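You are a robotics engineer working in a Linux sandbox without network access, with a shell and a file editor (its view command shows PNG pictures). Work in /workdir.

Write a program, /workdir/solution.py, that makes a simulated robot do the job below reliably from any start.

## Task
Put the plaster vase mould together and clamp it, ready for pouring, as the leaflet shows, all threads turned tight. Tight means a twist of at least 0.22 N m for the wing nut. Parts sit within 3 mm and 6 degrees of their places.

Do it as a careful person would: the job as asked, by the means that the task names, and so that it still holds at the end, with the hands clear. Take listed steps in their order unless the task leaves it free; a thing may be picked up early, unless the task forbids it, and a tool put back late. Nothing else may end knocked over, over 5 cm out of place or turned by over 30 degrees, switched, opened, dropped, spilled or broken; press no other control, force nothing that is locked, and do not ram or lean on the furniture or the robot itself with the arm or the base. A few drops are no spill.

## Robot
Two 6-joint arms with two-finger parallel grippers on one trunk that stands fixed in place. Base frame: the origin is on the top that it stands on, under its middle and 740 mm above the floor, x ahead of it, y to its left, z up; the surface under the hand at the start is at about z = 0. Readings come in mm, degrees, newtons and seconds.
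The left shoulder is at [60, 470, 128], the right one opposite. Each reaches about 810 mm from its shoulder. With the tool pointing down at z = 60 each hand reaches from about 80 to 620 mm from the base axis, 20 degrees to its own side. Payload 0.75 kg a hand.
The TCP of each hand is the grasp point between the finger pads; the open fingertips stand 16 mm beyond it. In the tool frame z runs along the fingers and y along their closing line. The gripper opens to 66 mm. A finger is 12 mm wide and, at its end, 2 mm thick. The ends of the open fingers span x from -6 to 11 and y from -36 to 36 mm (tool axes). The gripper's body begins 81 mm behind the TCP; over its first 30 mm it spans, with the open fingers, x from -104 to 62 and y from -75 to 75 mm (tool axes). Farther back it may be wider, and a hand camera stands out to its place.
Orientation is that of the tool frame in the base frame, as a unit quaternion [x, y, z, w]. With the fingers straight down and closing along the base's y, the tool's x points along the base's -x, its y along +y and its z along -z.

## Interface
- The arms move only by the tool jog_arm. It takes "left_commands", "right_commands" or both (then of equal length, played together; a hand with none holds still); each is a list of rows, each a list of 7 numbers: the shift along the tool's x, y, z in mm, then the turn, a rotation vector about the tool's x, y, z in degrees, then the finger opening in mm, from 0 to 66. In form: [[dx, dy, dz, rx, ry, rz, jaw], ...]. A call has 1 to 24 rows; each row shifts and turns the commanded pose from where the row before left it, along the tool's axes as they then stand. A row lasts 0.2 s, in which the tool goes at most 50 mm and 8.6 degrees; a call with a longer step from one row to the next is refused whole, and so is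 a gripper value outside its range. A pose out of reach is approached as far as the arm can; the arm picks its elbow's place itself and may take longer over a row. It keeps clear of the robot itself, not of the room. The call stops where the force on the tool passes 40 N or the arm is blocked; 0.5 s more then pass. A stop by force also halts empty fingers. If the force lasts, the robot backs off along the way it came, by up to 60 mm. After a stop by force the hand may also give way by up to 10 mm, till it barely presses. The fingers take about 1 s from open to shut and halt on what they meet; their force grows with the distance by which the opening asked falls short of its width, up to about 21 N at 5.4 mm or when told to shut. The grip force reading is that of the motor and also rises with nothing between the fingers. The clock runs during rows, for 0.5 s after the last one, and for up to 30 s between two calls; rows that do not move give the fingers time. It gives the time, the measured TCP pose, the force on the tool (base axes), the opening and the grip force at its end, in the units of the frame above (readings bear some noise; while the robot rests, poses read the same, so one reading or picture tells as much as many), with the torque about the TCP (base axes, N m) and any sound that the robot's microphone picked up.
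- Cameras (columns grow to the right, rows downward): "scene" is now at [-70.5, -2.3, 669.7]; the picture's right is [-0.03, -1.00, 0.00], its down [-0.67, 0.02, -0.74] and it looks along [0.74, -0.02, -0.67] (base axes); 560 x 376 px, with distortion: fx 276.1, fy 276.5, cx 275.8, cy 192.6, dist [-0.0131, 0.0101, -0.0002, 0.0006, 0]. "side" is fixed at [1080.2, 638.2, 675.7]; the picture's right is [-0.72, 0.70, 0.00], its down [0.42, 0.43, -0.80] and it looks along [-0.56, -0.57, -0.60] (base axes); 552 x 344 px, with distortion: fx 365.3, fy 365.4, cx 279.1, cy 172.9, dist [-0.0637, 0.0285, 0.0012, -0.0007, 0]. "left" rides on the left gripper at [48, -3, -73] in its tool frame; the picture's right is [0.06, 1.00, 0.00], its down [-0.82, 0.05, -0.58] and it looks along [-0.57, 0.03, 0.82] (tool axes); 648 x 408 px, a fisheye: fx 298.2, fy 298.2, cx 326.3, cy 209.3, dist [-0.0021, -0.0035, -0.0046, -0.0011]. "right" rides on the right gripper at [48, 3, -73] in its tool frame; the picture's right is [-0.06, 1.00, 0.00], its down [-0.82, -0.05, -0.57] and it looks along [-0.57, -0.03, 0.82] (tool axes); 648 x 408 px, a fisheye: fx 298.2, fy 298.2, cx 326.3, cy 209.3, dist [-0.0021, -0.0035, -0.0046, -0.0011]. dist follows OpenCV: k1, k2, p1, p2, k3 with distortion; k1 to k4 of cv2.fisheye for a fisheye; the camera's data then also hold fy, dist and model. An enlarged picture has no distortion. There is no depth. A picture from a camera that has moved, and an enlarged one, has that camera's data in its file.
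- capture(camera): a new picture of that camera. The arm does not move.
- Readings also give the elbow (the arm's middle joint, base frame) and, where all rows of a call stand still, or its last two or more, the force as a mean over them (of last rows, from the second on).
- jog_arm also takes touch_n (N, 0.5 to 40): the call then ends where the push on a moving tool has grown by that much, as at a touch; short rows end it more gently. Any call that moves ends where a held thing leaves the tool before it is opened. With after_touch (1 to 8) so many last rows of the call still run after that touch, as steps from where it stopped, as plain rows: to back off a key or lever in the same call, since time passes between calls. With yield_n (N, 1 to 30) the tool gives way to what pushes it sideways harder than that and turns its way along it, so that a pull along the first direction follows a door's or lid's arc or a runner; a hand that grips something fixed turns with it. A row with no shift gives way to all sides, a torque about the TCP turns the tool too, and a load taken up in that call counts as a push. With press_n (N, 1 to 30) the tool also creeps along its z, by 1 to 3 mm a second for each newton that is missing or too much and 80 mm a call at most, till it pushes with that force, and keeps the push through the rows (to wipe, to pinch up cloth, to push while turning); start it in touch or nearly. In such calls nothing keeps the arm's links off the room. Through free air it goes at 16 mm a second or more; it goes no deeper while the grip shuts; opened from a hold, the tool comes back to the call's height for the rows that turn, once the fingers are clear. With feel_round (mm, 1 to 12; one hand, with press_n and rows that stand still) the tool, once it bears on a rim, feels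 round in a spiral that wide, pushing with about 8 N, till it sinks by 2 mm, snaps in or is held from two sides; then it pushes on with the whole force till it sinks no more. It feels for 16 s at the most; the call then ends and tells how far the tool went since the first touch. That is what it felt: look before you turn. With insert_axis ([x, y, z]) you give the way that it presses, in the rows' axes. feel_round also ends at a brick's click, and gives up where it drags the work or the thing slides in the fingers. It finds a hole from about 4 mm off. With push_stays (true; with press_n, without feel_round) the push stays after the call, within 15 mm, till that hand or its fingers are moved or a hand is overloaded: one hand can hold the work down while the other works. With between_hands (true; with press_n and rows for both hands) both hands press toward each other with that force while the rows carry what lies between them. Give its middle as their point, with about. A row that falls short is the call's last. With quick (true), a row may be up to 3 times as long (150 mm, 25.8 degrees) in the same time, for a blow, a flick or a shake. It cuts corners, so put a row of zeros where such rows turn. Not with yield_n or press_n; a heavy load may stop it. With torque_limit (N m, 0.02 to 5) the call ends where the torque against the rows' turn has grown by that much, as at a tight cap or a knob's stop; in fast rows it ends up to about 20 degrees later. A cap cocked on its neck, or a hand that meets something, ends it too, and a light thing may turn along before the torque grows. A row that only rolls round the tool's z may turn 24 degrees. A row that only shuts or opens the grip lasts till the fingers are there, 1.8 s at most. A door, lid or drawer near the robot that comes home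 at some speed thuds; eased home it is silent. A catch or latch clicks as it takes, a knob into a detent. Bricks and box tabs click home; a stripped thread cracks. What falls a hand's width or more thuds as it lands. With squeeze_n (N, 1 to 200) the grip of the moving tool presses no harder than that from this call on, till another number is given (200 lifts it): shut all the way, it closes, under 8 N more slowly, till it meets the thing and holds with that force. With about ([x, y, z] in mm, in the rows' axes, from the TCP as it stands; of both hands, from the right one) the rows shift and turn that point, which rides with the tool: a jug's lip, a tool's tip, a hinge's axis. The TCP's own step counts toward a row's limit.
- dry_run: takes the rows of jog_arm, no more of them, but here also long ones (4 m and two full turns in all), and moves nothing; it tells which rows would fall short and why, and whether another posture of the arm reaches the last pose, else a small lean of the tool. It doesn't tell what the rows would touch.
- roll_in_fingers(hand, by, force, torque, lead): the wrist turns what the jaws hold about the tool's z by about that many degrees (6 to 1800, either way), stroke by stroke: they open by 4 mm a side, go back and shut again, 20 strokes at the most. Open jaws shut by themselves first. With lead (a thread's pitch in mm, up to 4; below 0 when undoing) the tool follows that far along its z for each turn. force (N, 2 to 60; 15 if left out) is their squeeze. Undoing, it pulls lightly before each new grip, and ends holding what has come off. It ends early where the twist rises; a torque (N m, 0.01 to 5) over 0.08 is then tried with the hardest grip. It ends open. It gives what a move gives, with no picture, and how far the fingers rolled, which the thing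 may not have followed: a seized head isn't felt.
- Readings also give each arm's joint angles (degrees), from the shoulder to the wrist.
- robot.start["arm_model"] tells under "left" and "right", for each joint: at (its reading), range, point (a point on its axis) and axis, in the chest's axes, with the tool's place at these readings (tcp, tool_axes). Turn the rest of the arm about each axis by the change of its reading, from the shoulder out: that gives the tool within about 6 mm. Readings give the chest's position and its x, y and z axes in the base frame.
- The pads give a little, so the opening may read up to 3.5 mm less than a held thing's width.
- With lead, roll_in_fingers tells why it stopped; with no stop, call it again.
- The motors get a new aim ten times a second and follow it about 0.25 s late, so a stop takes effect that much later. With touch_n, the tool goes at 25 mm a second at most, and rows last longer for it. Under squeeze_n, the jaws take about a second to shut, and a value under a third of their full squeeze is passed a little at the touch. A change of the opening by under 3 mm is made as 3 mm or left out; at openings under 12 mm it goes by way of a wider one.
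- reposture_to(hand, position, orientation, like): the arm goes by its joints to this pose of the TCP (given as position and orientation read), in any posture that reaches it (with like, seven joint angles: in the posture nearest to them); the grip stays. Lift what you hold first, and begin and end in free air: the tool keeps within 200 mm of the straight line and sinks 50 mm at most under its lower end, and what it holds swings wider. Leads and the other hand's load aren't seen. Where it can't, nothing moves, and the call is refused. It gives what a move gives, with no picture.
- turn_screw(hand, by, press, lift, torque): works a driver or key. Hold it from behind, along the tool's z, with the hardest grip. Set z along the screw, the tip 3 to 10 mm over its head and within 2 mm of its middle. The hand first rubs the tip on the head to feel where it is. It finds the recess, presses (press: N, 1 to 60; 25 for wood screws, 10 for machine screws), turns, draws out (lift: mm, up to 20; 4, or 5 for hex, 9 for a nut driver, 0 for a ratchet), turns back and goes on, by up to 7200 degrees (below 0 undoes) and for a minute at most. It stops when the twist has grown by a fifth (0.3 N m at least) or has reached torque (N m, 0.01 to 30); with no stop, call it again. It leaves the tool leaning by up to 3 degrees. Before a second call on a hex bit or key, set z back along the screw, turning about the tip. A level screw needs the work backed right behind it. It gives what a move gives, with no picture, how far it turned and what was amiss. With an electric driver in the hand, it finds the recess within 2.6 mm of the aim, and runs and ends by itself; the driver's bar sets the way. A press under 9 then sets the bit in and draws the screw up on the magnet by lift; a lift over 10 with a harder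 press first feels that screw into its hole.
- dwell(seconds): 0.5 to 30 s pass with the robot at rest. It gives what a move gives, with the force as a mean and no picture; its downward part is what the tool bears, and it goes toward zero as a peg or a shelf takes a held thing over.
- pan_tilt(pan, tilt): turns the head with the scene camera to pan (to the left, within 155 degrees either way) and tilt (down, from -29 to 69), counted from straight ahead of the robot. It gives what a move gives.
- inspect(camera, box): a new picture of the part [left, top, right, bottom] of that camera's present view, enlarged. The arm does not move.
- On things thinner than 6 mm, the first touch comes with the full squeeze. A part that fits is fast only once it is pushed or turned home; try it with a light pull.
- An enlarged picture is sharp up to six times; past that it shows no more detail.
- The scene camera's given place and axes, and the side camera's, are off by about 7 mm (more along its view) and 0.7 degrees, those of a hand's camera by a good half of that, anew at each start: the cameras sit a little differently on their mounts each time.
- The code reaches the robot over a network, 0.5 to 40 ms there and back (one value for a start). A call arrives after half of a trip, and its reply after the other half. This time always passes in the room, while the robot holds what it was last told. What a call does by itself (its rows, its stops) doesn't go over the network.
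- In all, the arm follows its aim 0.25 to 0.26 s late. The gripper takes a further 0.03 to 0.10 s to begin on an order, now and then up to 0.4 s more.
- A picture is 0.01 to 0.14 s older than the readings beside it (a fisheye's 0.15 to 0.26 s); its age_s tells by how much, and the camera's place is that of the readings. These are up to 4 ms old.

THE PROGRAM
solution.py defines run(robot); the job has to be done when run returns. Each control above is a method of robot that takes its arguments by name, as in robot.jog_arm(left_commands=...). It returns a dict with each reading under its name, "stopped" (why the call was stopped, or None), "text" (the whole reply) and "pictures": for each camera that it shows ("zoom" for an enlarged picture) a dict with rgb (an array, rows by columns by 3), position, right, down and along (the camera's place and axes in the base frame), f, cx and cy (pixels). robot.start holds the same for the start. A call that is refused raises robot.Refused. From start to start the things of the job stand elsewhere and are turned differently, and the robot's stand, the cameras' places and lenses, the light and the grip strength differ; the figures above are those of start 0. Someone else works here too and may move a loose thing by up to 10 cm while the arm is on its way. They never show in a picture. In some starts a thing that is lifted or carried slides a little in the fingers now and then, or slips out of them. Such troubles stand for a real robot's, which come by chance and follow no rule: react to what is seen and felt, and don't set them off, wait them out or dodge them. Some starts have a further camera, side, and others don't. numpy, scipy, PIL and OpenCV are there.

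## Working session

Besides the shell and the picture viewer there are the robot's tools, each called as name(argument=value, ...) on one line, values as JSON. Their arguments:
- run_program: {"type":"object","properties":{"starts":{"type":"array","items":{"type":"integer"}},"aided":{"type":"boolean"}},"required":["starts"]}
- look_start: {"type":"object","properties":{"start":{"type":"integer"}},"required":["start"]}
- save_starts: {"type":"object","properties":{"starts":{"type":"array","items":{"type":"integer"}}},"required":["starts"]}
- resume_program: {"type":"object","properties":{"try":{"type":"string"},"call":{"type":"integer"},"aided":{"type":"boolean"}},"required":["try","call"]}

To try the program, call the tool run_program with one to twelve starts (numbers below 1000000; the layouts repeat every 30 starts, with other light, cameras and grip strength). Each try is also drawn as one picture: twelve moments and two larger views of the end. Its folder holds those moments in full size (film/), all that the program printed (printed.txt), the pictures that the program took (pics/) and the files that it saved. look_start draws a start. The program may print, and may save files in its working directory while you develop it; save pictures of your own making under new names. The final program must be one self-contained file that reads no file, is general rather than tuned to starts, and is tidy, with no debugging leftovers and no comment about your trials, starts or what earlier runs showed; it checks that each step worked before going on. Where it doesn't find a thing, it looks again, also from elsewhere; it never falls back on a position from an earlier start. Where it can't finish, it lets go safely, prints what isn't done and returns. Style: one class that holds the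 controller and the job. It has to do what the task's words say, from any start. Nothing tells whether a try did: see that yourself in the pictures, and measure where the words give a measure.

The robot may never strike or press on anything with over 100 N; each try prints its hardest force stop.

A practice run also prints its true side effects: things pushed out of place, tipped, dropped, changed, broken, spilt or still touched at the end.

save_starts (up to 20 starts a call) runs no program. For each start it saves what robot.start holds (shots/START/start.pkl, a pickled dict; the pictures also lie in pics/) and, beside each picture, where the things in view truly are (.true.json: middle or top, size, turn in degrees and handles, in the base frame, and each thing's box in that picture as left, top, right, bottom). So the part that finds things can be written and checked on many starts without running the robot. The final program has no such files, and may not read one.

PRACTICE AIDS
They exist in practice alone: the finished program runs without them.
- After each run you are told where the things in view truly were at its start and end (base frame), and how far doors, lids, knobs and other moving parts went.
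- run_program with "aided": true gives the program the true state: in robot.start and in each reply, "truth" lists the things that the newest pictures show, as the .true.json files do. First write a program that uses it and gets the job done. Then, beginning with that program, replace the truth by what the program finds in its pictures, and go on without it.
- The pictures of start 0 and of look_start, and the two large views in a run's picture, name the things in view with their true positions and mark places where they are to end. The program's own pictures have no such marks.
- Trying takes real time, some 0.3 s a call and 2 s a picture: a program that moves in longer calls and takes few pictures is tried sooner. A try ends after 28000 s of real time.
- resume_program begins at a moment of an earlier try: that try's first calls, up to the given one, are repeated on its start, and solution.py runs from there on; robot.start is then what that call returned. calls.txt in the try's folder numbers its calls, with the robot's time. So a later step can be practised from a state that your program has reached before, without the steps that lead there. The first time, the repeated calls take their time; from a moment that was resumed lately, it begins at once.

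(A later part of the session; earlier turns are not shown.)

```bash
cd /workdir && ls && wc -l src/*.py dev/*.py tools/* && cat src/00_head.py src/10_geom.py src/20_mesh.py src/25_models.py
```

```text
__pycache__
dev
found
pics
runs
shots
solution.py
src
start0
tools
view
    13 src/00_head.py
    77 src/10_geom.py
    61 src/20_mesh.py
   106 src/25_models.py
    94 src/30_arm.py
   210 src/40_vision.py
   174 src/45_find.py
   127 src/50_room.py
    61 src/52_grips.py
   177 src/55_plan.py
    53 src/57_calibration.py
   247 src/60_job.py
   161 src/62_handle.py
    85 dev/base.py
    23 dev/cal_base.py
    21 dev/cal_base2.py
    45 dev/cal_finger.py
    61 dev/cal_parts.py
    47 dev/ex.py
    10 dev/g.py
    57 dev/kin.py
    22 dev/t1.py
    14 dev/t10.py
    43 dev/t2.py
    35 dev/t3.py
    23 dev/t4.py
     9 dev/t5.py
     4 dev/t6.py
    16 dev/t7.py
    22 dev/t8.py
    12 dev/t9.py
    37 dev/test_find.py
    37 dev/test_plan.py
     5 tools/ed.py
     9 tools/lay.py
     5 tools/lay2.py
    54 tools/lib.py
     3 tools/mk.sh
     1 tools/mkex.sh
    12 tools/mont.py
    14 tools/plot.py
     1 tools/tf.sh
     1 tools/tp.sh
  2289 total
"""Puts the plaster vase mould together and clamps it, as the leaflet shows."""
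from types import SimpleNamespace as Record

import cv2
import numpy as np
from numpy import radians as rad
from numpy.linalg import norm
from scipy.spatial import ConvexHull
from scipy.spatial.transform import Rotation

UP = np.array([0.0, 0.0, 1.0])


# ---------------------------------------------------------------- frames (mm, radians, 4 x 4 poses)

def rot(axis, angle):
    """Rotation matrix about an axis, given as 'x', 'y', 'z' or a unit vector."""
    if isinstance(axis, str):
        axis = np.eye(3)["xyz".index(axis)]
    return cv2.Rodrigues(np.asarray(axis, float) * angle)[0]


def pose(R=None, p=(0, 0, 0)):
    T = np.eye(4)
    T[:3, 3] = p
    if R is not None:
        T[:3, :3] = R
    return T


def inv(T):
    return pose(T[:3, :3].T, -T[:3, :3].T @ T[:3, 3])


def apply(T, points):
    return np.asarray(points, float) @ T[:3, :3].T + T[:3, 3]


def unit(v):
    return v / np.maximum(norm(v, axis=-1, keepdims=True), 1e-9)


def rotvec(R):
    return Rotation.from_matrix(R).as_rotvec()


def nudged(T, d):
    """T shifted by d[:3] and turned about its own origin by d[3:], both in the outer axes."""
    return pose(cv2.Rodrigues(np.asarray(d[3:], float))[0] @ T[:3, :3], T[:3, 3] + d[:3])


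def offset(T, origin):
    """The nudge that takes origin to T."""
    return np.r_[T[:3, 3] - origin[:3, 3], rotvec(T[:3, :3] @ origin[:3, :3].T)]


def shifted(T, shift):
    return pose(T[:3, :3], T[:3, 3] + shift)


def raised(T, height):
    return shifted(T, UP * height)


def yawed(angle, p=(0, 0, 0)):
    return pose(rot("z", angle), p)


def yaw_of(T):
    return np.arctan2(T[1, 0], T[0, 0])


def lean_of(T):
    """Angle between the pose's z and the vertical."""
    return np.arccos(np.clip(T[2, 2], -1, 1))


def wrapped(angle, period=2 * np.pi):
    return (angle + period / 2) % period - period / 2



def between(first, last, part):
    return nudged(first, part * offset(last, first))


def steps_between(first, last, stride, turn):
    """How many steps of at most stride (mm) and turn (degrees) lead from one pose to another."""
    d = offset(last, first)
    return int(max(norm(d[:3]) / stride, norm(d[3:]) / rad(turn))) + 1

# ---------------------------------------------------------------- meshes

def loft(rings, caps=True):
    """Triangles that join equally long, anticlockwise rings of points, from the bottom up."""
    rings = np.asarray(rings, float)
    count, n = rings.shape[:2]
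    faces = []
    for k in range(count - 1):
        for i in range(n):
            a, b = k * n + i, k * n + (i + 1) % n
            faces += [(a, b, b + n), (a, b + n, a + n)]
    for i in range(n // 2 - 1 if caps else 0):
        j, top = n - 1 - i, (count - 1) * n
        faces += [(i, j, i + 1), (i + 1, j, j - 1), (top + i, top + i + 1, top + j), (top + i + 1, top + j - 1, top + j)]
    return rings.reshape(-1, 3), np.array(faces)


def arc(radius, z, angles):
    return np.c_[radius * np.cos(angles), radius * np.sin(angles), np.full(len(angles), z)]


def lathe(profile, n=32, at=(0, 0, 0), caps=True):
    """Body of revolution from (radius, z) pairs."""
    angles = np.arange(n) * 2 * np.pi / n
    return loft([arc(r, z, angles) + at for r, z in profile], caps)


def prism(outline, bottom, top):
    return loft([[(x, y, z) for x, y in outline] for z in (bottom, top)])


def block(low, high):
    return prism([(low[0], low[1]), (high[0], low[1]), (high[0], high[1]), (low[0], high[1])], low[2], high[2])


def placed(T, piece):
    return apply(T, piece[0]), piece[1]


def mesh(*pieces, plain=()):
    """Joins pieces to a mesh that knows its edges. Pieces in plain hide things but give no edges to fit."""
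    every = [*pieces, *plain]
    starts = np.cumsum([0] + [len(points) for points, _ in every])
    points = np.vstack([points for points, _ in every])
    faces = np.vstack([faces + start for (_, faces), start in zip(every, starts)])
    corners = points[faces]
    normals = unit(np.cross(corners[:, 1] - corners[:, 0], corners[:, 2] - corners[:, 0]))
    beside = {}
    for k, face in enumerate(faces.tolist()):
        for a, b in zip(face, face[1:] + face[:1]):
            if a < starts[len(pieces)]:
                beside.setdefault((min(a, b), max(a, b)), []).append(k)
    edges = np.array(list(beside), int).reshape(-1, 2)
    pairs = np.array([(k[0], k[-1]) for k in beside.values()], int).reshape(-1, 2)
    bend = np.sum(normals[pairs[:, 0]] * normals[pairs[:, 1]], axis=1)
    sharp = (bend < np.cos(rad(35))) | (pairs[:, 0] == pairs[:, 1])
    middle = (points.min(0) + points.max(0)) / 2
    return Record(points=points, faces=faces, normals=normals, edges=edges, pairs=pairs, sharp=sharp,
                  middle=middle, radius=norm(points - middle, axis=1).max())



# ---------------------------------------------------------------- the things (each with its origin on the mould's axis, z up)

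BOARD_TOP, BOARD_HALF = 12.0, np.array([165.0, 420.0])
ROD_X, ROD_RADIUS, ROD_SHOULDER, ROD_TOP = 78.0, 6.8, 115.8, 138.2
DISC_TOP, SIDE_HEIGHT, LEDGE, COLLAR_HEIGHT, YOKE_HEIGHT = 28.2, 70.0, 32.0, 18.0, 10.0


def opening_at(x, y, z, radius, facing=1):
    """The rim of a hole in a level face."""
    return lathe([(radius + 0.1, z + 0.04 * facing), (radius, z + 0.05 * facing)][::facing], 16, (x, y, 0), caps=False)


def tube(inner, outer, height):
    return lathe([(inner, 0), (outer, 0), (outer, height), (inner, height), (inner, 0)], 40, caps=False)


def base_mesh():
    studs = [lathe([(5.35, DISC_TOP), (4.55, DISC_TOP + 2.6), (3, DISC_TOP + 5.6)], 10, (*at[:2], 0))
             for at in arc(39, 0, rad([90 * k + s for k in range(4) for s in (-22, 22)]))]
    rods = [lathe(profile, 12, (x, 0, 0)) for x in (-ROD_X, ROD_X) for profile in
            ([(ROD_RADIUS, 8.7), (ROD_RADIUS, ROD_SHOULDER)], [(3.85, ROD_SHOULDER), (3.85, ROD_TOP - 1.2), (3.2, ROD_TOP)])]
    disc = lathe([(51, 8.7), (51, DISC_TOP - 1.7), (49.8, DISC_TOP)], 40)
    return mesh(block((-99.8, -64.8, 2.9), (99.8, 64.8, 8.7)), disc, lathe([(13.2, DISC_TOP + 1), (13.2, DISC_TOP + 2.6)], 20), *studs, *rods)


def side_mesh():
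    across = np.linspace(-1, 1, 11)
    profile = ((0, 51, 21.2), (24, 51, 26.7), (LEDGE, 51, 27.4), (LEDGE + 0.01, 48, 27.4), (44, 48, 26),
               (67, 48, 22.3), (SIDE_HEIGHT, 46.1, 22.7))
    rings = [np.vstack([arc(outer, z, across * (np.pi / 4 - 0.34 / outer)), arc(inner, z, across * (0.34 / inner - np.pi / 4))])
             for z, outer, inner in profile]
    return mesh(loft(rings), lathe([(5.3, SIDE_HEIGHT), (3.2, SIDE_HEIGHT + 6)], 12, (35, 0, 0)),
                *[opening_at(36.5, y, 0, 6.2, -1) for y in (-14.5, 14.5)])


def nut_mesh():
    wing = prism([(8.5, 3.35), (18.7, 8), (20.6, 20.6), (13, 21.7), (6, 10.8), (7.2, 7.1)], -1.66, 1.66)
    return mesh(lathe([(8.5, 0), (8.5, 11)], 20), opening_at(0, 0, 11, 4.3), opening_at(0, 0, 0, 4.3, -1),
                *[placed(pose(rot("z", a) @ rot("x", np.pi / 2)), wing) for a in (0, np.pi)])


def yoke_mesh():
    outline = [(-95, -14), (-87, -22), (87, -22), (95, -14), (95, 14), (87, 22), (-87, 22), (-95, 14)]
    return mesh(prism(outline, 0, YOKE_HEIGHT),
                *[opening_at(x, 0, YOKE_HEIGHT, r) for x, r in ((0, 11.8), (-ROD_X, 4.75), (ROD_X, 4.75))])


def fingers_mesh(opening):
    """The ends of the two fingers in the tool frame."""
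    sections = ((-30, -18.07, 17.59, 4.62, 3.0, 22.55), (16, -1.26, 8.65, -0.1, -0.1, 1.53))
    body = mesh(*[loft([[(x, s * (opening / 2 + y), z) for x, y in ((low, a), (high, b), (high, out), (low, out))[::s]]
                        for z, low, high, a, b, out in sections]) for s in (1, -1)])
    real = body.points[body.edges][:, :, 2].max(1) > 0
    body.edges, body.pairs, body.sharp = body.edges[real], body.pairs[real], False
    return body


MESH = {
    "base": base_mesh(),
    "side": side_mesh(),
    "hoop": mesh(tube(48.8, 52, 16), block((-6.25, 51.5, 0), (6.25, 69, 16)), block((-6.25, -69, 0), (6.25, -51.5, 16))),
    "collar": mesh(tube(20.6, 47, COLLAR_HEIGHT), *[placed(yawed(rad(a)), block((47, -2, 0), (48.8, 2, COLLAR_HEIGHT))) for a in range(0, 360, 90)]),
    "yoke": yoke_mesh(),
    "nut": nut_mesh(),
    "funnel": mesh(lathe([(9, 0), (11, 0), (11, 14), (16, 18), (27, 40), (27, 54), (24, 54), (24, 40), (13, 18), (9, 14), (9, 0)],
                         28, caps=False)),
    "board": mesh(block((*-BOARD_HALF, BOARD_TOP - 0.1), (*BOARD_HALF, BOARD_TOP))),
    "fittings": mesh(block((-64, 321, BOARD_TOP), (-16, 369, 32)), opening_at(-40, 345, 32, 11.8),
                     *[lathe([(3, BOARD_TOP), (3, 18)], 8, (-50, y, 0)) for y in (180, 255)],
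                     *[block((-151, y - 5, BOARD_TOP), (-99, y + 5, 24)) for y in (215, 325)]),
    "leaflet": mesh(loft([[(x, -210, z), (x, 210, z), (x - 3.5, 210, z - 2), (x - 3.5, -210, z - 2)]
                          for x, z in ((96.5, 3), (-54.5, 265))])),
}
COUNT = {"base": 1, "funnel": 1, "hoop": 1, "yoke": 1, "collar": 1, "side": 4, "nut": 2}

# For each part: the height and the turns at which it sits in the mould, and the lift that takes it over what is there.
COLLAR_SEAT = DISC_TOP + SIDE_HEIGHT
YOKE_SEAT = COLLAR_SEAT + COLLAR_HEIGHT
SEAT = {"side": (DISC_TOP, range(0, 360, 90), 85), "hoop": (DISC_TOP + LEDGE, (0, 180), 95),
        "collar": (COLLAR_SEAT, range(0, 360, 90), 50), "yoke": (YOKE_SEAT, (0, 180), 35),
        "nut": (ROD_TOP, range(0, 360, 20), 15), "funnel": (YOKE_SEAT - 4, range(0, 360, 30), 45)}
TRAIL = 180.0
# The way into a seat, in the seat's axes: where the part is checked, and where it starts straight down.
APPROACH = {"side": ((10, 0, 18), (2, 0, 8)), "hoop": ((0, 0, 50), (0, 0, 41)), "collar": ((0, 0, 18), (0, 0, 9)),
            "yoke": ((0, 0, 35), (0, 0, 28)), "nut": ((0, 0, 10), (0, 0, 3)), "funnel": ((0, 0, 26), (0, 0, 17))}

# The turn about its own axis after which a thing looks the same, and the ways in which it can lie.
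PERIOD = {"base": 180, "side": 360, "hoop": 180, "collar": 90, "yoke": 180, "nut": 180, "funnel": 0}
UPRIGHT, OVERTURNED = np.eye(3), rot("x", np.pi)
RESTS = {
    "base": [UPRIGHT], "hoop": [UPRIGHT], "collar": [UPRIGHT], "yoke": [UPRIGHT, rot("x", np.pi / 2)],
    "side": [UPRIGHT] + [rot("y", np.pi / 2) @ rot("z", rad(a)) for a in (180, 0, 45, -45)],
    "nut": [UPRIGHT, OVERTURNED] + [rot("x", rad(a)) @ rot("z", rad(b)) for a, b in ((70, 0), (90, -15), (90, 15), (120, 0))],
    "funnel": [UPRIGHT, OVERTURNED, rot("y", rad(90)), rot("y", rad(70))],
}

# Colours against the board's grey: ranges of log(red / green), log(green / blue) and log(green).
PLASTER = ((-0.08, 0.1), (-0.08, 0.12), (0.36, 9))
TINT = {
    "base": ((-9, -0.05), (-9, -0.06), (-1.2, 0.2)), "side": PLASTER, "collar": PLASTER, "leaflet": PLASTER,
    "board": ((-9, 0.08), (-9, 0.1), (-0.55, 0.36)),
    "hoop": ((0.6, 9), (-0.2, 0.3), (-9, 9)), "yoke": ((0.21, 0.36), (0.15, 0.33), (-0.6, -0.1)),
    "funnel": ((0.1, 0.6), (1.05, 9), (-9, 9)), "nut": ((0.08, 0.36), (0.45, 1.05), (-9, 9)),
}
```

```bash
cd /workdir && cat src/30_arm.py src/50_room.py src/52_grips.py
```

```text
# ---------------------------------------------------------------- the arms' kinematics

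HANDS = ("left", "right")
SHOULDER = {"left": np.array([59.9, 469.9, 128.0]), "right": np.array([59.9, -470.1, 128.0])}
UPPER_ARM, FOREARM, WRIST = np.array([59.55, 0.0, 300.0]), 300.0, 199.7
JOINT_SIGNS = {"left": np.array([-1, 1, 1, -1, 1, -1]), "right": np.ones(6)}
DOWNWARD = np.diag([-1.0, 1.0, -1.0])
JOINT_LOW, JOINT_HIGH, FULL_SPAN = rad([-165, -95, 8, -165, 16, -165]), rad([165, 68, 170, 165, 123, 165]), 596.0


def turns(axis, angles):
    """Poses that turn about the axis 0, 1 or 2 by an array of angles."""
    angles = np.asarray(angles, float)
    T = np.tile(np.eye(4), (*angles.shape, 1, 1))
    i, j = (axis + 1) % 3, (axis + 2) % 3
    T[..., i, i] = T[..., j, j] = np.cos(angles)
    T[..., j, i], T[..., i, j] = np.sin(angles), -np.sin(angles)
    return T


def links(hand, q):
    """Poses of the elbow, the wrist and the tool at the joint angles q."""
    elbow = pose(None, SHOULDER[hand]) @ turns(2, q[0]) @ turns(1, q[1]) @ pose(None, UPPER_ARM)
    wrist = elbow @ turns(1, q[2] - np.pi / 2) @ pose(None, (FOREARM, 0, 0))
    tool = wrist @ turns(0, q[3]) @ turns(1, q[4]) @ turns(0, q[5]) @ pose(None, (WRIST, 0, 0)) @ turns(1, np.pi / 2)
    return elbow, wrist, tool


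def tool_at(hand, q):
    return links(hand, q)[2]


def joints_for(hand, T):
    """Joint angles for one tool pose or an array of them, with the arm stretched where it is too short."""
    wrist = T[..., :3, 3] - T[..., :3, 2] * WRIST - SHOULDER[hand]
    upper, bend = norm(UPPER_ARM), np.arctan2(UPPER_ARM[0], UPPER_ARM[2])
    span = np.clip(norm(wrist, axis=-1), 30, upper + FOREARM - 1e-6)
    waist = np.arctan2(wrist[..., 1], wrist[..., 0])
    shoulder = (np.arctan2(norm(wrist[..., :2], axis=-1), wrist[..., 2]) - bend
                - np.arccos((upper ** 2 + span ** 2 - FOREARM ** 2) / (2 * upper * span)))
    elbow = np.pi + bend - np.arccos((upper ** 2 + FOREARM ** 2 - span ** 2) / (2 * upper * FOREARM))
    M = turns(1, np.pi / 2 - shoulder - elbow) @ turns(2, -waist) @ T @ turns(1, -np.pi / 2)
    return np.stack([waist, shoulder, elbow, np.arctan2(M[..., 1, 0], -M[..., 2, 0]),
                     np.arccos(np.clip(M[..., 0, 0], -1, 1)), np.arctan2(M[..., 0, 1], M[..., 0, 2])], axis=-1)


def pointing(hand, p, roll=0.0, tilt=0.0):
    """A tool pose at p, tilted away from the shoulder; at no roll the camera is on the shoulder's side."""
    away = np.arctan2(*(p - SHOULDER[hand])[1::-1])
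    return pose(rot("z", away) @ rot("y", -tilt) @ DOWNWARD @ rot("z", roll), p)


def read_joints(reading, hand):
    """Joint angles from a reading: the orientation from its joints, the place from its finer TCP position."""
    q = rad(np.delete(reading[hand + "_joint angles"], 2)) * JOINT_SIGNS[hand]
    return joints_for(hand, pose(tool_at(hand, q)[:3, :3], reading[hand + "_position"]))


def true_links(arm, q):
    """Where the elbow, the wrist and the tool of a calibrated arm truly are when its joints read q."""
    return [arm.stand @ T for T in links(arm.hand, (q + arm.zeros).T)]


def true_joints(arm, T):
    return joints_for(arm.hand, inv(arm.stand) @ T) - arm.zeros


def span_of(arm, T):
    """Distance from the shoulder to the wrist."""
    return norm(T[..., :3, 3] - WRIST * T[..., :3, 2] - apply(arm.stand, SHOULDER[arm.hand]), axis=-1)


def within_reach(arm, T):
    """Tool poses, leant about their own points as far as the arm's length asks."""
    out = T[..., :3, 3] - apply(arm.stand, SHOULDER[arm.hand])
    far, ahead = norm(out, axis=-1, keepdims=True), T[..., :3, 2]
    most = np.arccos(np.clip((far ** 2 + WRIST ** 2 - (FULL_SPAN - 0.5) ** 2) / (2 * far * WRIST), -1, 1))
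    excess = np.arccos(np.clip(np.sum(ahead * out / far, axis=-1, keepdims=True), -1, 1)) - most
    leant = T.copy()
    leant[..., :3, :3] = Rotation.from_rotvec(unit(np.cross(ahead, out)) * np.maximum(excess, 0)).as_matrix() @ T[..., :3, :3]
    return leant


def backed(T, distance):
    """A tool pose drawn back along its fingers."""
    return T @ pose(None, (0, 0, -distance))


def sag(hand, q):
    """How far the soft joints come to rest from their command under the arm's weight."""
    _, wrist, tool = (norm(T[:2, 3] - SHOULDER[hand][:2]) for T in links(hand, q))
    return rad([0, 0.1 + 0.002 * tool, 0.5, 0, 0.002 * (tool - wrist), 0])


# ---------------------------------------------------------------- room to move

CELL, MAP_CORNER, MAP_SIZE = 2.0, np.array([0.0, -800.0]), np.array([420, 800])
# A finger's sections: z, its range in x, and its inner and outer face from the half opening.
FINGER = np.array([(-78, -24, 24, 3, 23), (-48, -28, 28, 3, 22), (-30, -18, 18, 3, 22.5), (16, -2, 9.5, 0, 2.2)])
HAND_BLOCKS = [block((-24, -78, -104), (24, 78, -77)), block((20, -14, -97), (62, 14, -72)),
               block((-122, -32, -150), (-40, 32, -95)), block((-50, -32, -230), (45, 32, -104))]


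def cloud(body, pitch):
    """Points all over a body's faces."""
    parts = []
    for corners in body.points[body.faces]:
        lengths = norm(corners - corners[[1, 2, 0]], axis=1)
        a, b, tip = np.roll(corners, -lengths.argmin(), axis=0)
        across, along = (np.linspace(0, 1, int(length / pitch) + 2)[:, None] for length in (lengths.min(), lengths.max()))
        parts.append((tip + along[:, None] * (a + across * (b - a) - tip)).reshape(-1, 3))
    points = np.vstack(parts)
    return points[np.unique(np.round(points / pitch) @ (1e8, 1e4, 1), return_index=True)[1]]


def finger_section(z):
    return [np.interp(z, FINGER[:, 0], column) for column in FINGER.T[1:]]


def finger_points(depths):
    """Points round both shut fingers, and the way in which each moves as they open."""
    points = np.array([(x, s * y, z, 0, s / 2, 0) for z in depths for low, high, inner, outer in [finger_section(z)]
                       for x in np.linspace(low, high, 4) for y in (inner, outer) for s in (1, -1)])
    return points[:, :3], points[:, 3:]


CLOUD = {kind: cloud(body, 1.3) for kind, body in MESH.items()}
SPARSE = {kind: cloud(body, 8) for kind, body in MESH.items()}
TIPS, KNUCKLES = finger_points(np.arange(16, -30, -4)), finger_points(range(-32, -79, -11))
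PALM = cloud(mesh(*HAND_BLOCKS), 14)


def cells(points):
    return tuple(np.moveaxis(np.clip((points[..., :2] - MAP_CORNER) / CELL, 0, MAP_SIZE - 1).astype(int), -1, 0))


def terrain(things):
    """Height maps of the table with things on it; each is widened by the margin (mm) that is its key."""
    heights = np.zeros(MAP_SIZE, np.float32)
    for thing in things:
        points = apply(thing.pose, CLOUD[thing.kind])
        np.maximum.at(heights, cells(points), points[:, 2].astype(np.float32))
    ground = {0: heights}
    for k in range(1, 19):
        heights = cv2.dilate(heights, cv2.getStructuringElement(cv2.MORPH_RECT if k % 3 == 2 else cv2.MORPH_CROSS, (3, 3)))
        if k in (1, 2, 4, 8, 18):
            ground[2 * k] = heights
    return ground


def spread_over(poses, points):
    """Points (one set, or a set for each pose) as each of the poses places them."""
    return points @ np.swapaxes(poses[..., :3, :3], -1, -2) + poses[..., None, :3, 3]


def crowding(ground, points, *levels):
    """The cost of each set of points: that of the dearest level (margin, headroom, cost) which it breaks."""
    where = cells(points)
    return np.max([np.where((points[..., 2] < ground[margin][where] + headroom).any(-1), cost, 0)
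                   for margin, headroom, cost in levels], axis=0)


def arm_crowding(arm, q, opening, ground):
    """The cost of coming close to things, for an array of postures; infinite where the arm would touch."""
    elbow, wrist, tool = true_links(arm, q)
    shoulder, part = apply(arm.stand, SHOULDER[arm.hand]), np.linspace(0.2, 1, 9)[:, None]
    elbow, wrist = elbow[:, None, :3, 3], wrist[:, None, :3, 3]
    limbs = np.concatenate([shoulder + part * (elbow - shoulder), elbow + part * (wrist - elbow)], axis=1)
    opening = np.reshape(opening, (-1, 1, 1))
    tips, knuckles = (spread_over(tool, points + opening * ways) for points, ways in (TIPS, KNUCKLES))
    body = np.concatenate([knuckles, spread_over(tool, PALM)], axis=1)
    return (crowding(ground, tips, (0, -2, np.inf), (0, 0.5, 4.0), (2, 0.5, 2.0), (4, 0.5, 0.8), (8, 0, 0.3))
            + crowding(ground, body, (2, 1, np.inf), (4, 4, 4.0), (8, 7, 1.5), (16, 12, 0.5))
            + crowding(ground, limbs, (36, 30, np.inf), (36, 60, 1.0)))


def strain(arm, tools):
    """How awkward an array of tool poses is for an arm; infinite where it can't take them."""
    span, lean = span_of(arm, tools), np.arccos(np.clip(-tools[..., 2, 2], -1, 1))
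    cost = np.full(span.shape, np.inf)
    near = (span < FULL_SPAN) & (span > 190) & (lean < rad(75))
    q = true_joints(arm, tools[near])
    slack = np.minimum(q - JOINT_LOW, JOINT_HIGH - q).min(-1)
    cost[near] = (np.where(slack < 0, np.inf, np.clip(1 - slack / 0.15, 0, 1)) + (lean[near] / rad(40)) ** 2
                  + np.maximum(span[near] - 565, 0) ** 2 / 900)
    return cost


def hand_mesh(opening):
    """The fingers, as they hide things from the hand's camera."""
    return mesh(plain=[loft([[(x, s * (opening / 2 + y), z) for x, y in ((low, inner), (high, inner), (high, outer), (low, outer))[::s]]
                             for z, low, high, inner, outer in FINGER[1:]]) for s in (1, -1)])


def line(arm, first, last, near, stride, turn=5):
    """Postures that take the tool along a straight line, starting out from the posture near."""
    count = steps_between(first, last, stride, turn)
    poses = np.array([between(first, last, k / count) for k in range(1, count + 1)])
    return np.unwrap(np.vstack([near, true_joints(arm, within_reach(arm, poses))]), axis=0)[1:]


def route(arm, goal, ground, headroom):
    """Postures that take the tool up as far as need be, across and down to a goal."""
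    here, end = true_links(arm, arm.q)[2], true_joints(arm, goal)
    load = np.zeros((0, 3)) if arm.load is None else apply(inv(arm.grip.tool), SPARSE[arm.load.kind])
    points = np.vstack([*[at + arm.opening * ways for at, ways in (TIPS, KNUCKLES)], PALM, load])
    options = []
    for height in np.arange(min(here[2, 3], goal[2, 3]), 360, 15):
        up, down = (line(arm, T, raised(T, max(height - T[2, 3], 0)), q, 22) for T, q in ((here, arm.q), (goal, end)))
        up, down = (np.clip(leg, JOINT_LOW - 0.03, JOINT_HIGH + 0.03) for leg in (up, down))
        tools = true_links(arm, np.linspace(up[-1], down[-1], 21))[2]
        count = int(np.ceil(max(norm(np.diff(tools[:, :3, 3], axis=0), axis=1).max() * 20 / 32,
                                np.abs(up[-1] - down[-1]).sum() / rad(11), 1)))
        fine = np.linspace(up[-1], down[-1], 3 * count + 1)
        cost = (crowding(ground, spread_over(true_links(arm, fine)[2], points),
                         (2, headroom + 2, 100), (8, headroom + 8, 10), (16, headroom + 15, 1)).max()
                + min(arm_crowding(arm, fine, arm.opening, ground).max(), 200) + height / 200)
        options.append((cost, [*up, up[-1], *fine[3::3], *down[::-1], end]))
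    return min(options, key=lambda option: option[0])[1]


# ---------------------------------------------------------------- grips

def pinch(point, axis, reach, cost, depth=6.0, gap=8.0, seats=True, x=3.0):
    """A place to take a thing: across what lies within reach of a point along an axis, so deep behind the fingertips.

    The fingers open by gap beside it; seats tells whether it may go into the mould so; x is its place across the pads.
    """
    return Record(point=np.array(point, float), axis=np.array(axis, float), reach=reach, cost=cost, depth=depth, gap=gap, seats=seats, x=x)


def radial(degrees, radius=1.0, z=0.0):
    return arc(radius, z, rad([degrees]))[0]


def in_wing(degrees):
    return radial(degrees)[[0, 2, 1]]


PINCHES = {
    "base": [pinch((x, 0, 96), radial(a), 9, 0) for x in (-ROD_X, ROD_X) for a in range(0, 180, 15)],
    "side": [pinch(radial(a, 35, 62), radial(a), 16, (a / 30) ** 2, 7, 6) for a in (-30, -15, 0, 15, 30)]
    + [pinch((35, 0, 73.5), radial(a), 7, 8, 2.5, seats=False) for a in range(0, 180, 30)],
    "hoop": [pinch((0, y, 9), (1, 0, 0), 8, 0) for y in (-62, 62)]
    + [pinch(radial(a, 50.4, 9), radial(a), 4, 1, seats=False) for a in range(0, 360, 15) if abs(a % 180 - 90) > 20],
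    "collar": [pinch(radial(a, 34, 11), radial(a), 15, 0, 7, 6) for a in range(0, 360, 15)],
    "yoke": [pinch((x, 0, 7), (0, 1, 0), 25, abs(x) / 20, 4) for x in (-35, 0, 35)],
    "funnel": [pinch((0, 0, 47), radial(a), 30, 0.5, 5) for a in range(0, 180, 15)]
    + [pinch(radial(a, 25.5, 48), radial(a), 4, 1) for a in range(0, 360, 20)],
    "nut": [pinch((0, 0, 6), (0, 1, 0), 10, 0, 3.5, x=1.5), pinch((0, 0, 5.5), in_wing(90), 7, 1.5, 6, 5, seats=False)]
    + [pinch((s * 14.2, 0, 12.3), in_wing(-s * 32.7), 9, cost, depth, 5, seats=False)
       for s in (1, -1) for depth, cost in ((6, 0), (3.5, 2))],
}


def grips_of(kind):
    """All ways to take a thing: the tool's poses in its frame, with widths, openings and costs."""
    found = []
    for place in PINCHES[kind]:
        away = CLOUD[kind] - place.point
        along = away @ place.axis
        ends = along[(norm(np.cross(away, place.axis), axis=1) < 0.6 * place.depth) & (np.abs(along) < place.reach)]
        middle, width = place.point + place.axis * (ends.max() + ends.min()) / 2, np.ptp(ends)
        opening = min(width + 2 * place.gap, 66)
        first = unit(np.cross(place.axis, (0, 1, 0) if abs(place.axis[2]) > 1e-3 else UP))
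        for angle in np.arange(0, 360, 7.5 if kind in ("nut", "side") else 15):
            ahead = rot(place.axis, rad(angle)) @ first
            for closing in (place.axis, -place.axis):
                tool = pose(np.c_[np.cross(closing, ahead), closing, ahead], middle) @ pose(None, (-place.x, 0, place.depth - 16))
                x, y, z = apply(inv(tool), CLOUD[kind]).T
                low, high, inner, outer = finger_section(z)
                swept = (z < 16.5) & (x > low) & (x < high) & (np.abs(y) < opening / 2 + outer + 2)
                early = np.max(np.abs(y[swept]) - inner[swept], initial=0) - width / 2
                if early < 3.5 and not np.any((z < -66) & (np.abs(x) < 65)):
                    seats = place.seats and (kind != "nut" or ahead[2] < -0.999)
                    found.append((tool, width, opening, place.cost + max(early, 0) ** 2 / 8, seats))
    return Record(**dict(zip(("tool", "width", "opening", "cost", "seats"), map(np.array, zip(*found)))))


GRIPS = {kind: grips_of(kind) for kind in PINCHES}
```

```bash
cd /workdir && cat src/55_plan.py
```

```text
# ---------------------------------------------------------------- planning

MOVE_COST, STAND_OFF = 5.0, 55.0
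SET_DOWN = {"side": [UPRIGHT], "nut": [UPRIGHT, rot("x", np.pi / 2)]}
HAND_OUTLINE = (lambda points: points[ConvexHull(points).vertices])(np.vstack([TIPS[0], KNUCKLES[0], PALM]))


def free_places(kind, board, ground):
    """Poses in which a thing can be set down on the board, clear of everything else."""
    grid = apply(board, [(x, y, 0) for x in range(-135, 136, 45) for y in range(-360, 361, 45)])
    turned = [resting(kind, rot("z", rad(a)) @ R, np.zeros(3), BOARD_TOP) for R in SET_DOWN.get(kind, [UPRIGHT])
              for a in range(0, max(PERIOD[kind], 1) if R is UPRIGHT else 360, 20)]
    poses = np.array([shifted(T, spot * (1, 1, 0)) for T in turned for spot in grid])
    points = spread_over(poses, SPARSE[kind])
    on_board = np.all(np.abs(apply(inv(board), points)[..., :2]) < BOARD_HALF - 12, axis=(1, 2))
    return poses[on_board & (ground[16][cells(points)].max(1) < BOARD_TOP + 1)]


def reach_costs(arm, tools, floors, lifts):
    """The cost of going to each tool pose and away from it, if nothing but the floor were in the way."""
    cost = strain(arm, tools)
    able = np.isfinite(cost)
    if not able.any():
        return cost
    tools, floors, lifts = tools[able], *(np.broadcast_to(v[:, None], able.shape)[able] for v in (floors, lifts))
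    lowest = (tools[:, 2, :3] @ HAND_OUTLINE.T).min(1) + tools[:, 2, 3]
    high = tools.copy()
    high[:, 2, 3] += lifts
    back = backed(tools, STAND_OFF)
    cost[able] += (np.where(lowest < floors - 2, np.inf, 0) + 0.5 * strain(arm, within_reach(arm, back))
                   + np.maximum(span_of(arm, high) - FULL_SPAN, 0) ** 2 / 40 + np.maximum(span_of(arm, back) - FULL_SPAN, 0) / 10)
    return cost


def room_costs(arm, tools, openings, ground):
    """The cost of coming close to things at each tool pose and on the way there."""
    return np.max([arm_crowding(arm, true_joints(arm, within_reach(arm, backed(tools, back))), openings, ground)
                   for back in (0, 20, STAND_OFF)], axis=0)


def seating_costs(arm, kind, seat, tools, widths, ground):
    """The cost of coming close to things with shut fingers on the way into a seat."""
    return np.max([arm_crowding(arm, true_joints(arm, within_reach(arm, pose(None, seat[:3, :3] @ shift) @ tools)), widths, ground)
                   for shift in (*APPROACH[kind], (0, 0, 0))], axis=0)


def cheapest_moves(arms, kind, start, goals, stops, ground, board, held=None):
    """The first of the cheapest series of moves that takes a thing from its start to a goal, by way of some stops.

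    goals holds poses, their costs, the lift that is needed over them and whether they are seats in the mould.
    held is the arm that has the thing already.
    """
    grips = GRIPS[kind]
    if held:
        grips = Record(**{name: np.array([*values, getattr(held.grip, name)]) for name, values in vars(grips).items()})
    poses = np.array([start, *goals.poses, *stops])
    tools, ends = poses[:, None] @ grips.tool, slice(1, len(goals.poses) + 1)
    floors, lifts = np.full(len(poses), BOARD_TOP), np.full(len(poses), 30.0)
    floors[0], lifts[ends] = 0, goals.lift
    cost = np.stack([reach_costs(arm, tools, floors, lifts) for arm in arms], axis=1) + grips.cost / 2
    checked, bearable = np.zeros(len(poses), bool), np.full(len(grips.tool), 2.0)
    if goals.seats:
        cost[ends, :, ~grips.seats] = np.inf
    if held:
        cost[0], checked[0], bearable[-1] = np.inf, True, 6
        cost[0, [arm is held for arm in arms].index(True), -1] = 0
    cost = cost.reshape(len(poses), -1)
    for _ in range(300):
        rest = np.full(len(poses), np.inf)
        rest[ends] = goals.costs
        for _ in range(4):
            onward = (cost + rest[:, None]).min(0)
            rest[ends.stop:] = (cost[ends.stop:] + onward).min(1) + MOVE_COST
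        onward, landing = (cost + rest[:, None]).min(0), (cost + rest[:, None]).argmin(0)
        total, route, ways = (cost[0] + onward).min(), [0], []
        if np.isinf(total):
            return None
        while not ways or route[-1] >= ends.stop:
            ways.append((cost[route[-1]] + onward).argmin())
            route.append(landing[ways[-1]])
        if checked[route].all():
            hand, k = divmod(ways[0], len(grips.tool))
            return Record(arm=arms[hand], grip=Record(**{name: values[k] for name, values in vars(grips).items()}),
                          target=poses[route[1]], last=len(ways) == 1, count=len(ways), cost=total)
        for i in [i for i in route if not checked[i]]:
            checked[i] = True
            for arm, row in zip(arms, cost[i].reshape(len(arms), -1)):
                if (able := np.isfinite(row)).any():
                    row[able] += room_costs(arm, tools[i, able], grips.opening[able], ground)
                    if goals.seats and ends.start <= i < ends.stop:
                        near = seating_costs(arm, kind, poses[i], tools[i, able], grips.width[able], ground)
                        row[able] += np.where(near < bearable[able], near, np.inf)
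    return None


def next_move(arms, kind, start, goals, ground, board, held=None):
    """The next move of a thing: straight to a goal if that is easy, or else by way of the board."""
    move = cheapest_moves(arms, kind, start, goals, [], ground, board, held)
    if move is None or move.cost > MOVE_COST + 3:
        move = cheapest_moves(arms, kind, start, goals, free_places(kind, board, ground), ground, board, held) or move
    return move


def seats_for(kind, base, seated):
    """The poses in which a part of this kind may go into the mould next."""
    taken = [thing.pose for thing in seated if thing.kind == kind]
    height, angles, lift = SEAT[kind]
    if kind == "side" and len(taken) < 3:  # the slot towards the robot stays open, as the fingers need its room beside the rods
        towards = (0, 200 * np.sign(base[1, 3]), 0) - base[:3, 3]
        angles = (0, 180, 270 if towards @ base[:3, 1] > 0 else 90)
    poses = [base @ yawed(rad(a), (x, 0, height)) for a in angles for x in ((-ROD_X, ROD_X) if kind == "nut" else (0,))]
    middle = lambda T: apply(T, MESH[kind].middle)
    gaps = np.array([min([norm(middle(T) - middle(other)) for other in taken], default=45) for T in poses])
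    poses = [T for T, gap in zip(poses, gaps) if 20 < gap < (58 if kind == "side" else 200)]
    return Record(poses=poses, costs=np.zeros(len(poses)), lift=lift, seats=True)


def rod_strain(arms, bases):
    """How far the rods and the middle of bases (an array of x, y, yaw) are from where the hands can work on them."""
    shoulders = np.array([apply(arm.stand, SHOULDER[arm.hand])[:2] for arm in arms])
    way = np.c_[np.cos(bases[:, 2]), np.sin(bases[:, 2])] * ROD_X
    back, middle, front = (norm((bases[:, :2] + k * way)[:, None] - shoulders, axis=2) for k in (-1, 0, 1))
    beyond = np.maximum(np.c_[back.min(1), front.min(1)] - 535, 0).sum(1) + np.maximum(middle.min(1) - 600, 0)
    return beyond, np.maximum(middle - 560, 0).sum(1) / 40


def dragged(bases, rods, ways, length):
    """Where bases get to when one of their rods (1 or -1) is drawn along a way; the plate follows like a trailer."""
    heading = lambda angle: np.c_[np.cos(angle), np.sin(angle)]
    front = bases[:, 2] + np.pi * (rods < 0)
    after = ways + 2 * np.arctan(np.tan(wrapped(front - ways) / 2) * np.exp(-length / TRAIL))
    return np.c_[bases[:, :2] + ROD_X * (heading(front) - heading(after)) + length * heading(ways), after - np.pi * (rods < 0)]


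def covered(bases, points, margin):
    """Which of the points each of the bases covers with its plate."""
    away = points[:, :2] - bases[:, None, :2]
    cos, sin = np.cos(bases[:, 2:]), np.sin(bases[:, 2:])
    return ((np.abs(away[..., 0] * cos + away[..., 1] * sin) < 100 + margin)
            & (np.abs(away[..., 1] * cos - away[..., 0] * sin) < 65 + margin))


def plan_drag(arms, base, board, things):
    """The first pull of the cheapest way to bring the base within reach, the room it needs and what is in that way."""
    outlines = [apply(thing.pose, SPARSE[thing.kind]) for thing in things]
    outlines = [np.unique(np.round(points[points[:, 2] < 60, :2] / 8), axis=0) * 8 for points in outlines]
    prices = np.array([6.0 if thing.kind in COUNT else 100.0 for thing in things])
    corners = np.array([(x, y, 0) for x in (-100, 100) for y in (-65, 65)])
    here = np.array([[*base[:2, 3], yaw_of(base)]])
    margins = [next((m for m in (10, 5, 0) if not covered(here, points, m).any()), -8) for points in outlines]
    beam, best = [Record(at=here[0], cost=0.0, hits=np.zeros(len(things), bool), pulls=[], trail=[])], None
    while beam and len(beam[0].pulls) < 4:
        source, rods, ways = (v.ravel() for v in np.meshgrid(range(len(beam)), (-1, 1), rad(np.arange(0, 360, 15))))
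        starts, hits, options = np.array([s.at for s in beam])[source], np.array([s.hits for s in beam])[source], []
        trail, astray = [], np.zeros(len(source), bool)
        pushing = np.maximum(-rods * np.cos(ways - starts[:, 2]), 0)
        for length in range(20, 161, 20):
            at = dragged(starts, rods, ways, length)
            trail.append(at)
            hits = hits | np.array([covered(at, points, margin).any(1) for points, margin in zip(outlines, margins)]).T
            plate = apply(inv(board), spread_over(turns(2, at[:, 2]), corners) + np.c_[at[:, :2], 0 * ways][:, None])
            astray |= np.any(np.abs(plate[..., :2]) > BOARD_HALF + 25, axis=(1, 2))
            overhang = np.maximum(np.abs(plate[..., :2]) - BOARD_HALF + 5, 0).max((1, 2))
            cost = np.array([s.cost for s in beam])[source] + 3 + length * (0.01 + 0.02 * pushing)
            beyond, awkward = rod_strain(arms, at)
            merit = cost + hits @ prices + 0.15 * (beyond + 8 * (beyond > 0)) + awkward + overhang / 4 + 1e3 * astray
            for k in np.argsort(merit)[:30]:
                before = beam[source[k]]
                options.append(Record(at=at[k], cost=cost[k], hits=hits[k], merit=merit[k], done=rod_strain(arms, at[[k]])[0] == 0,
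                                      pulls=[*before.pulls, (rods[k], ways[k], length)], trail=[*before.trail, *[t[k] for t in trail]]))
        options.sort(key=lambda option: option.merit)
        best = min([option for option in options if option.done][:1] + ([best] if best else []), key=lambda option: option.merit, default=None)
        beam = list({tuple(np.round(o.at / (20, 20, 0.2))): o for o in options[::-1] if not o.done}.values())
        beam = sorted(beam, key=lambda option: option.merit)[:40]
    return best
```

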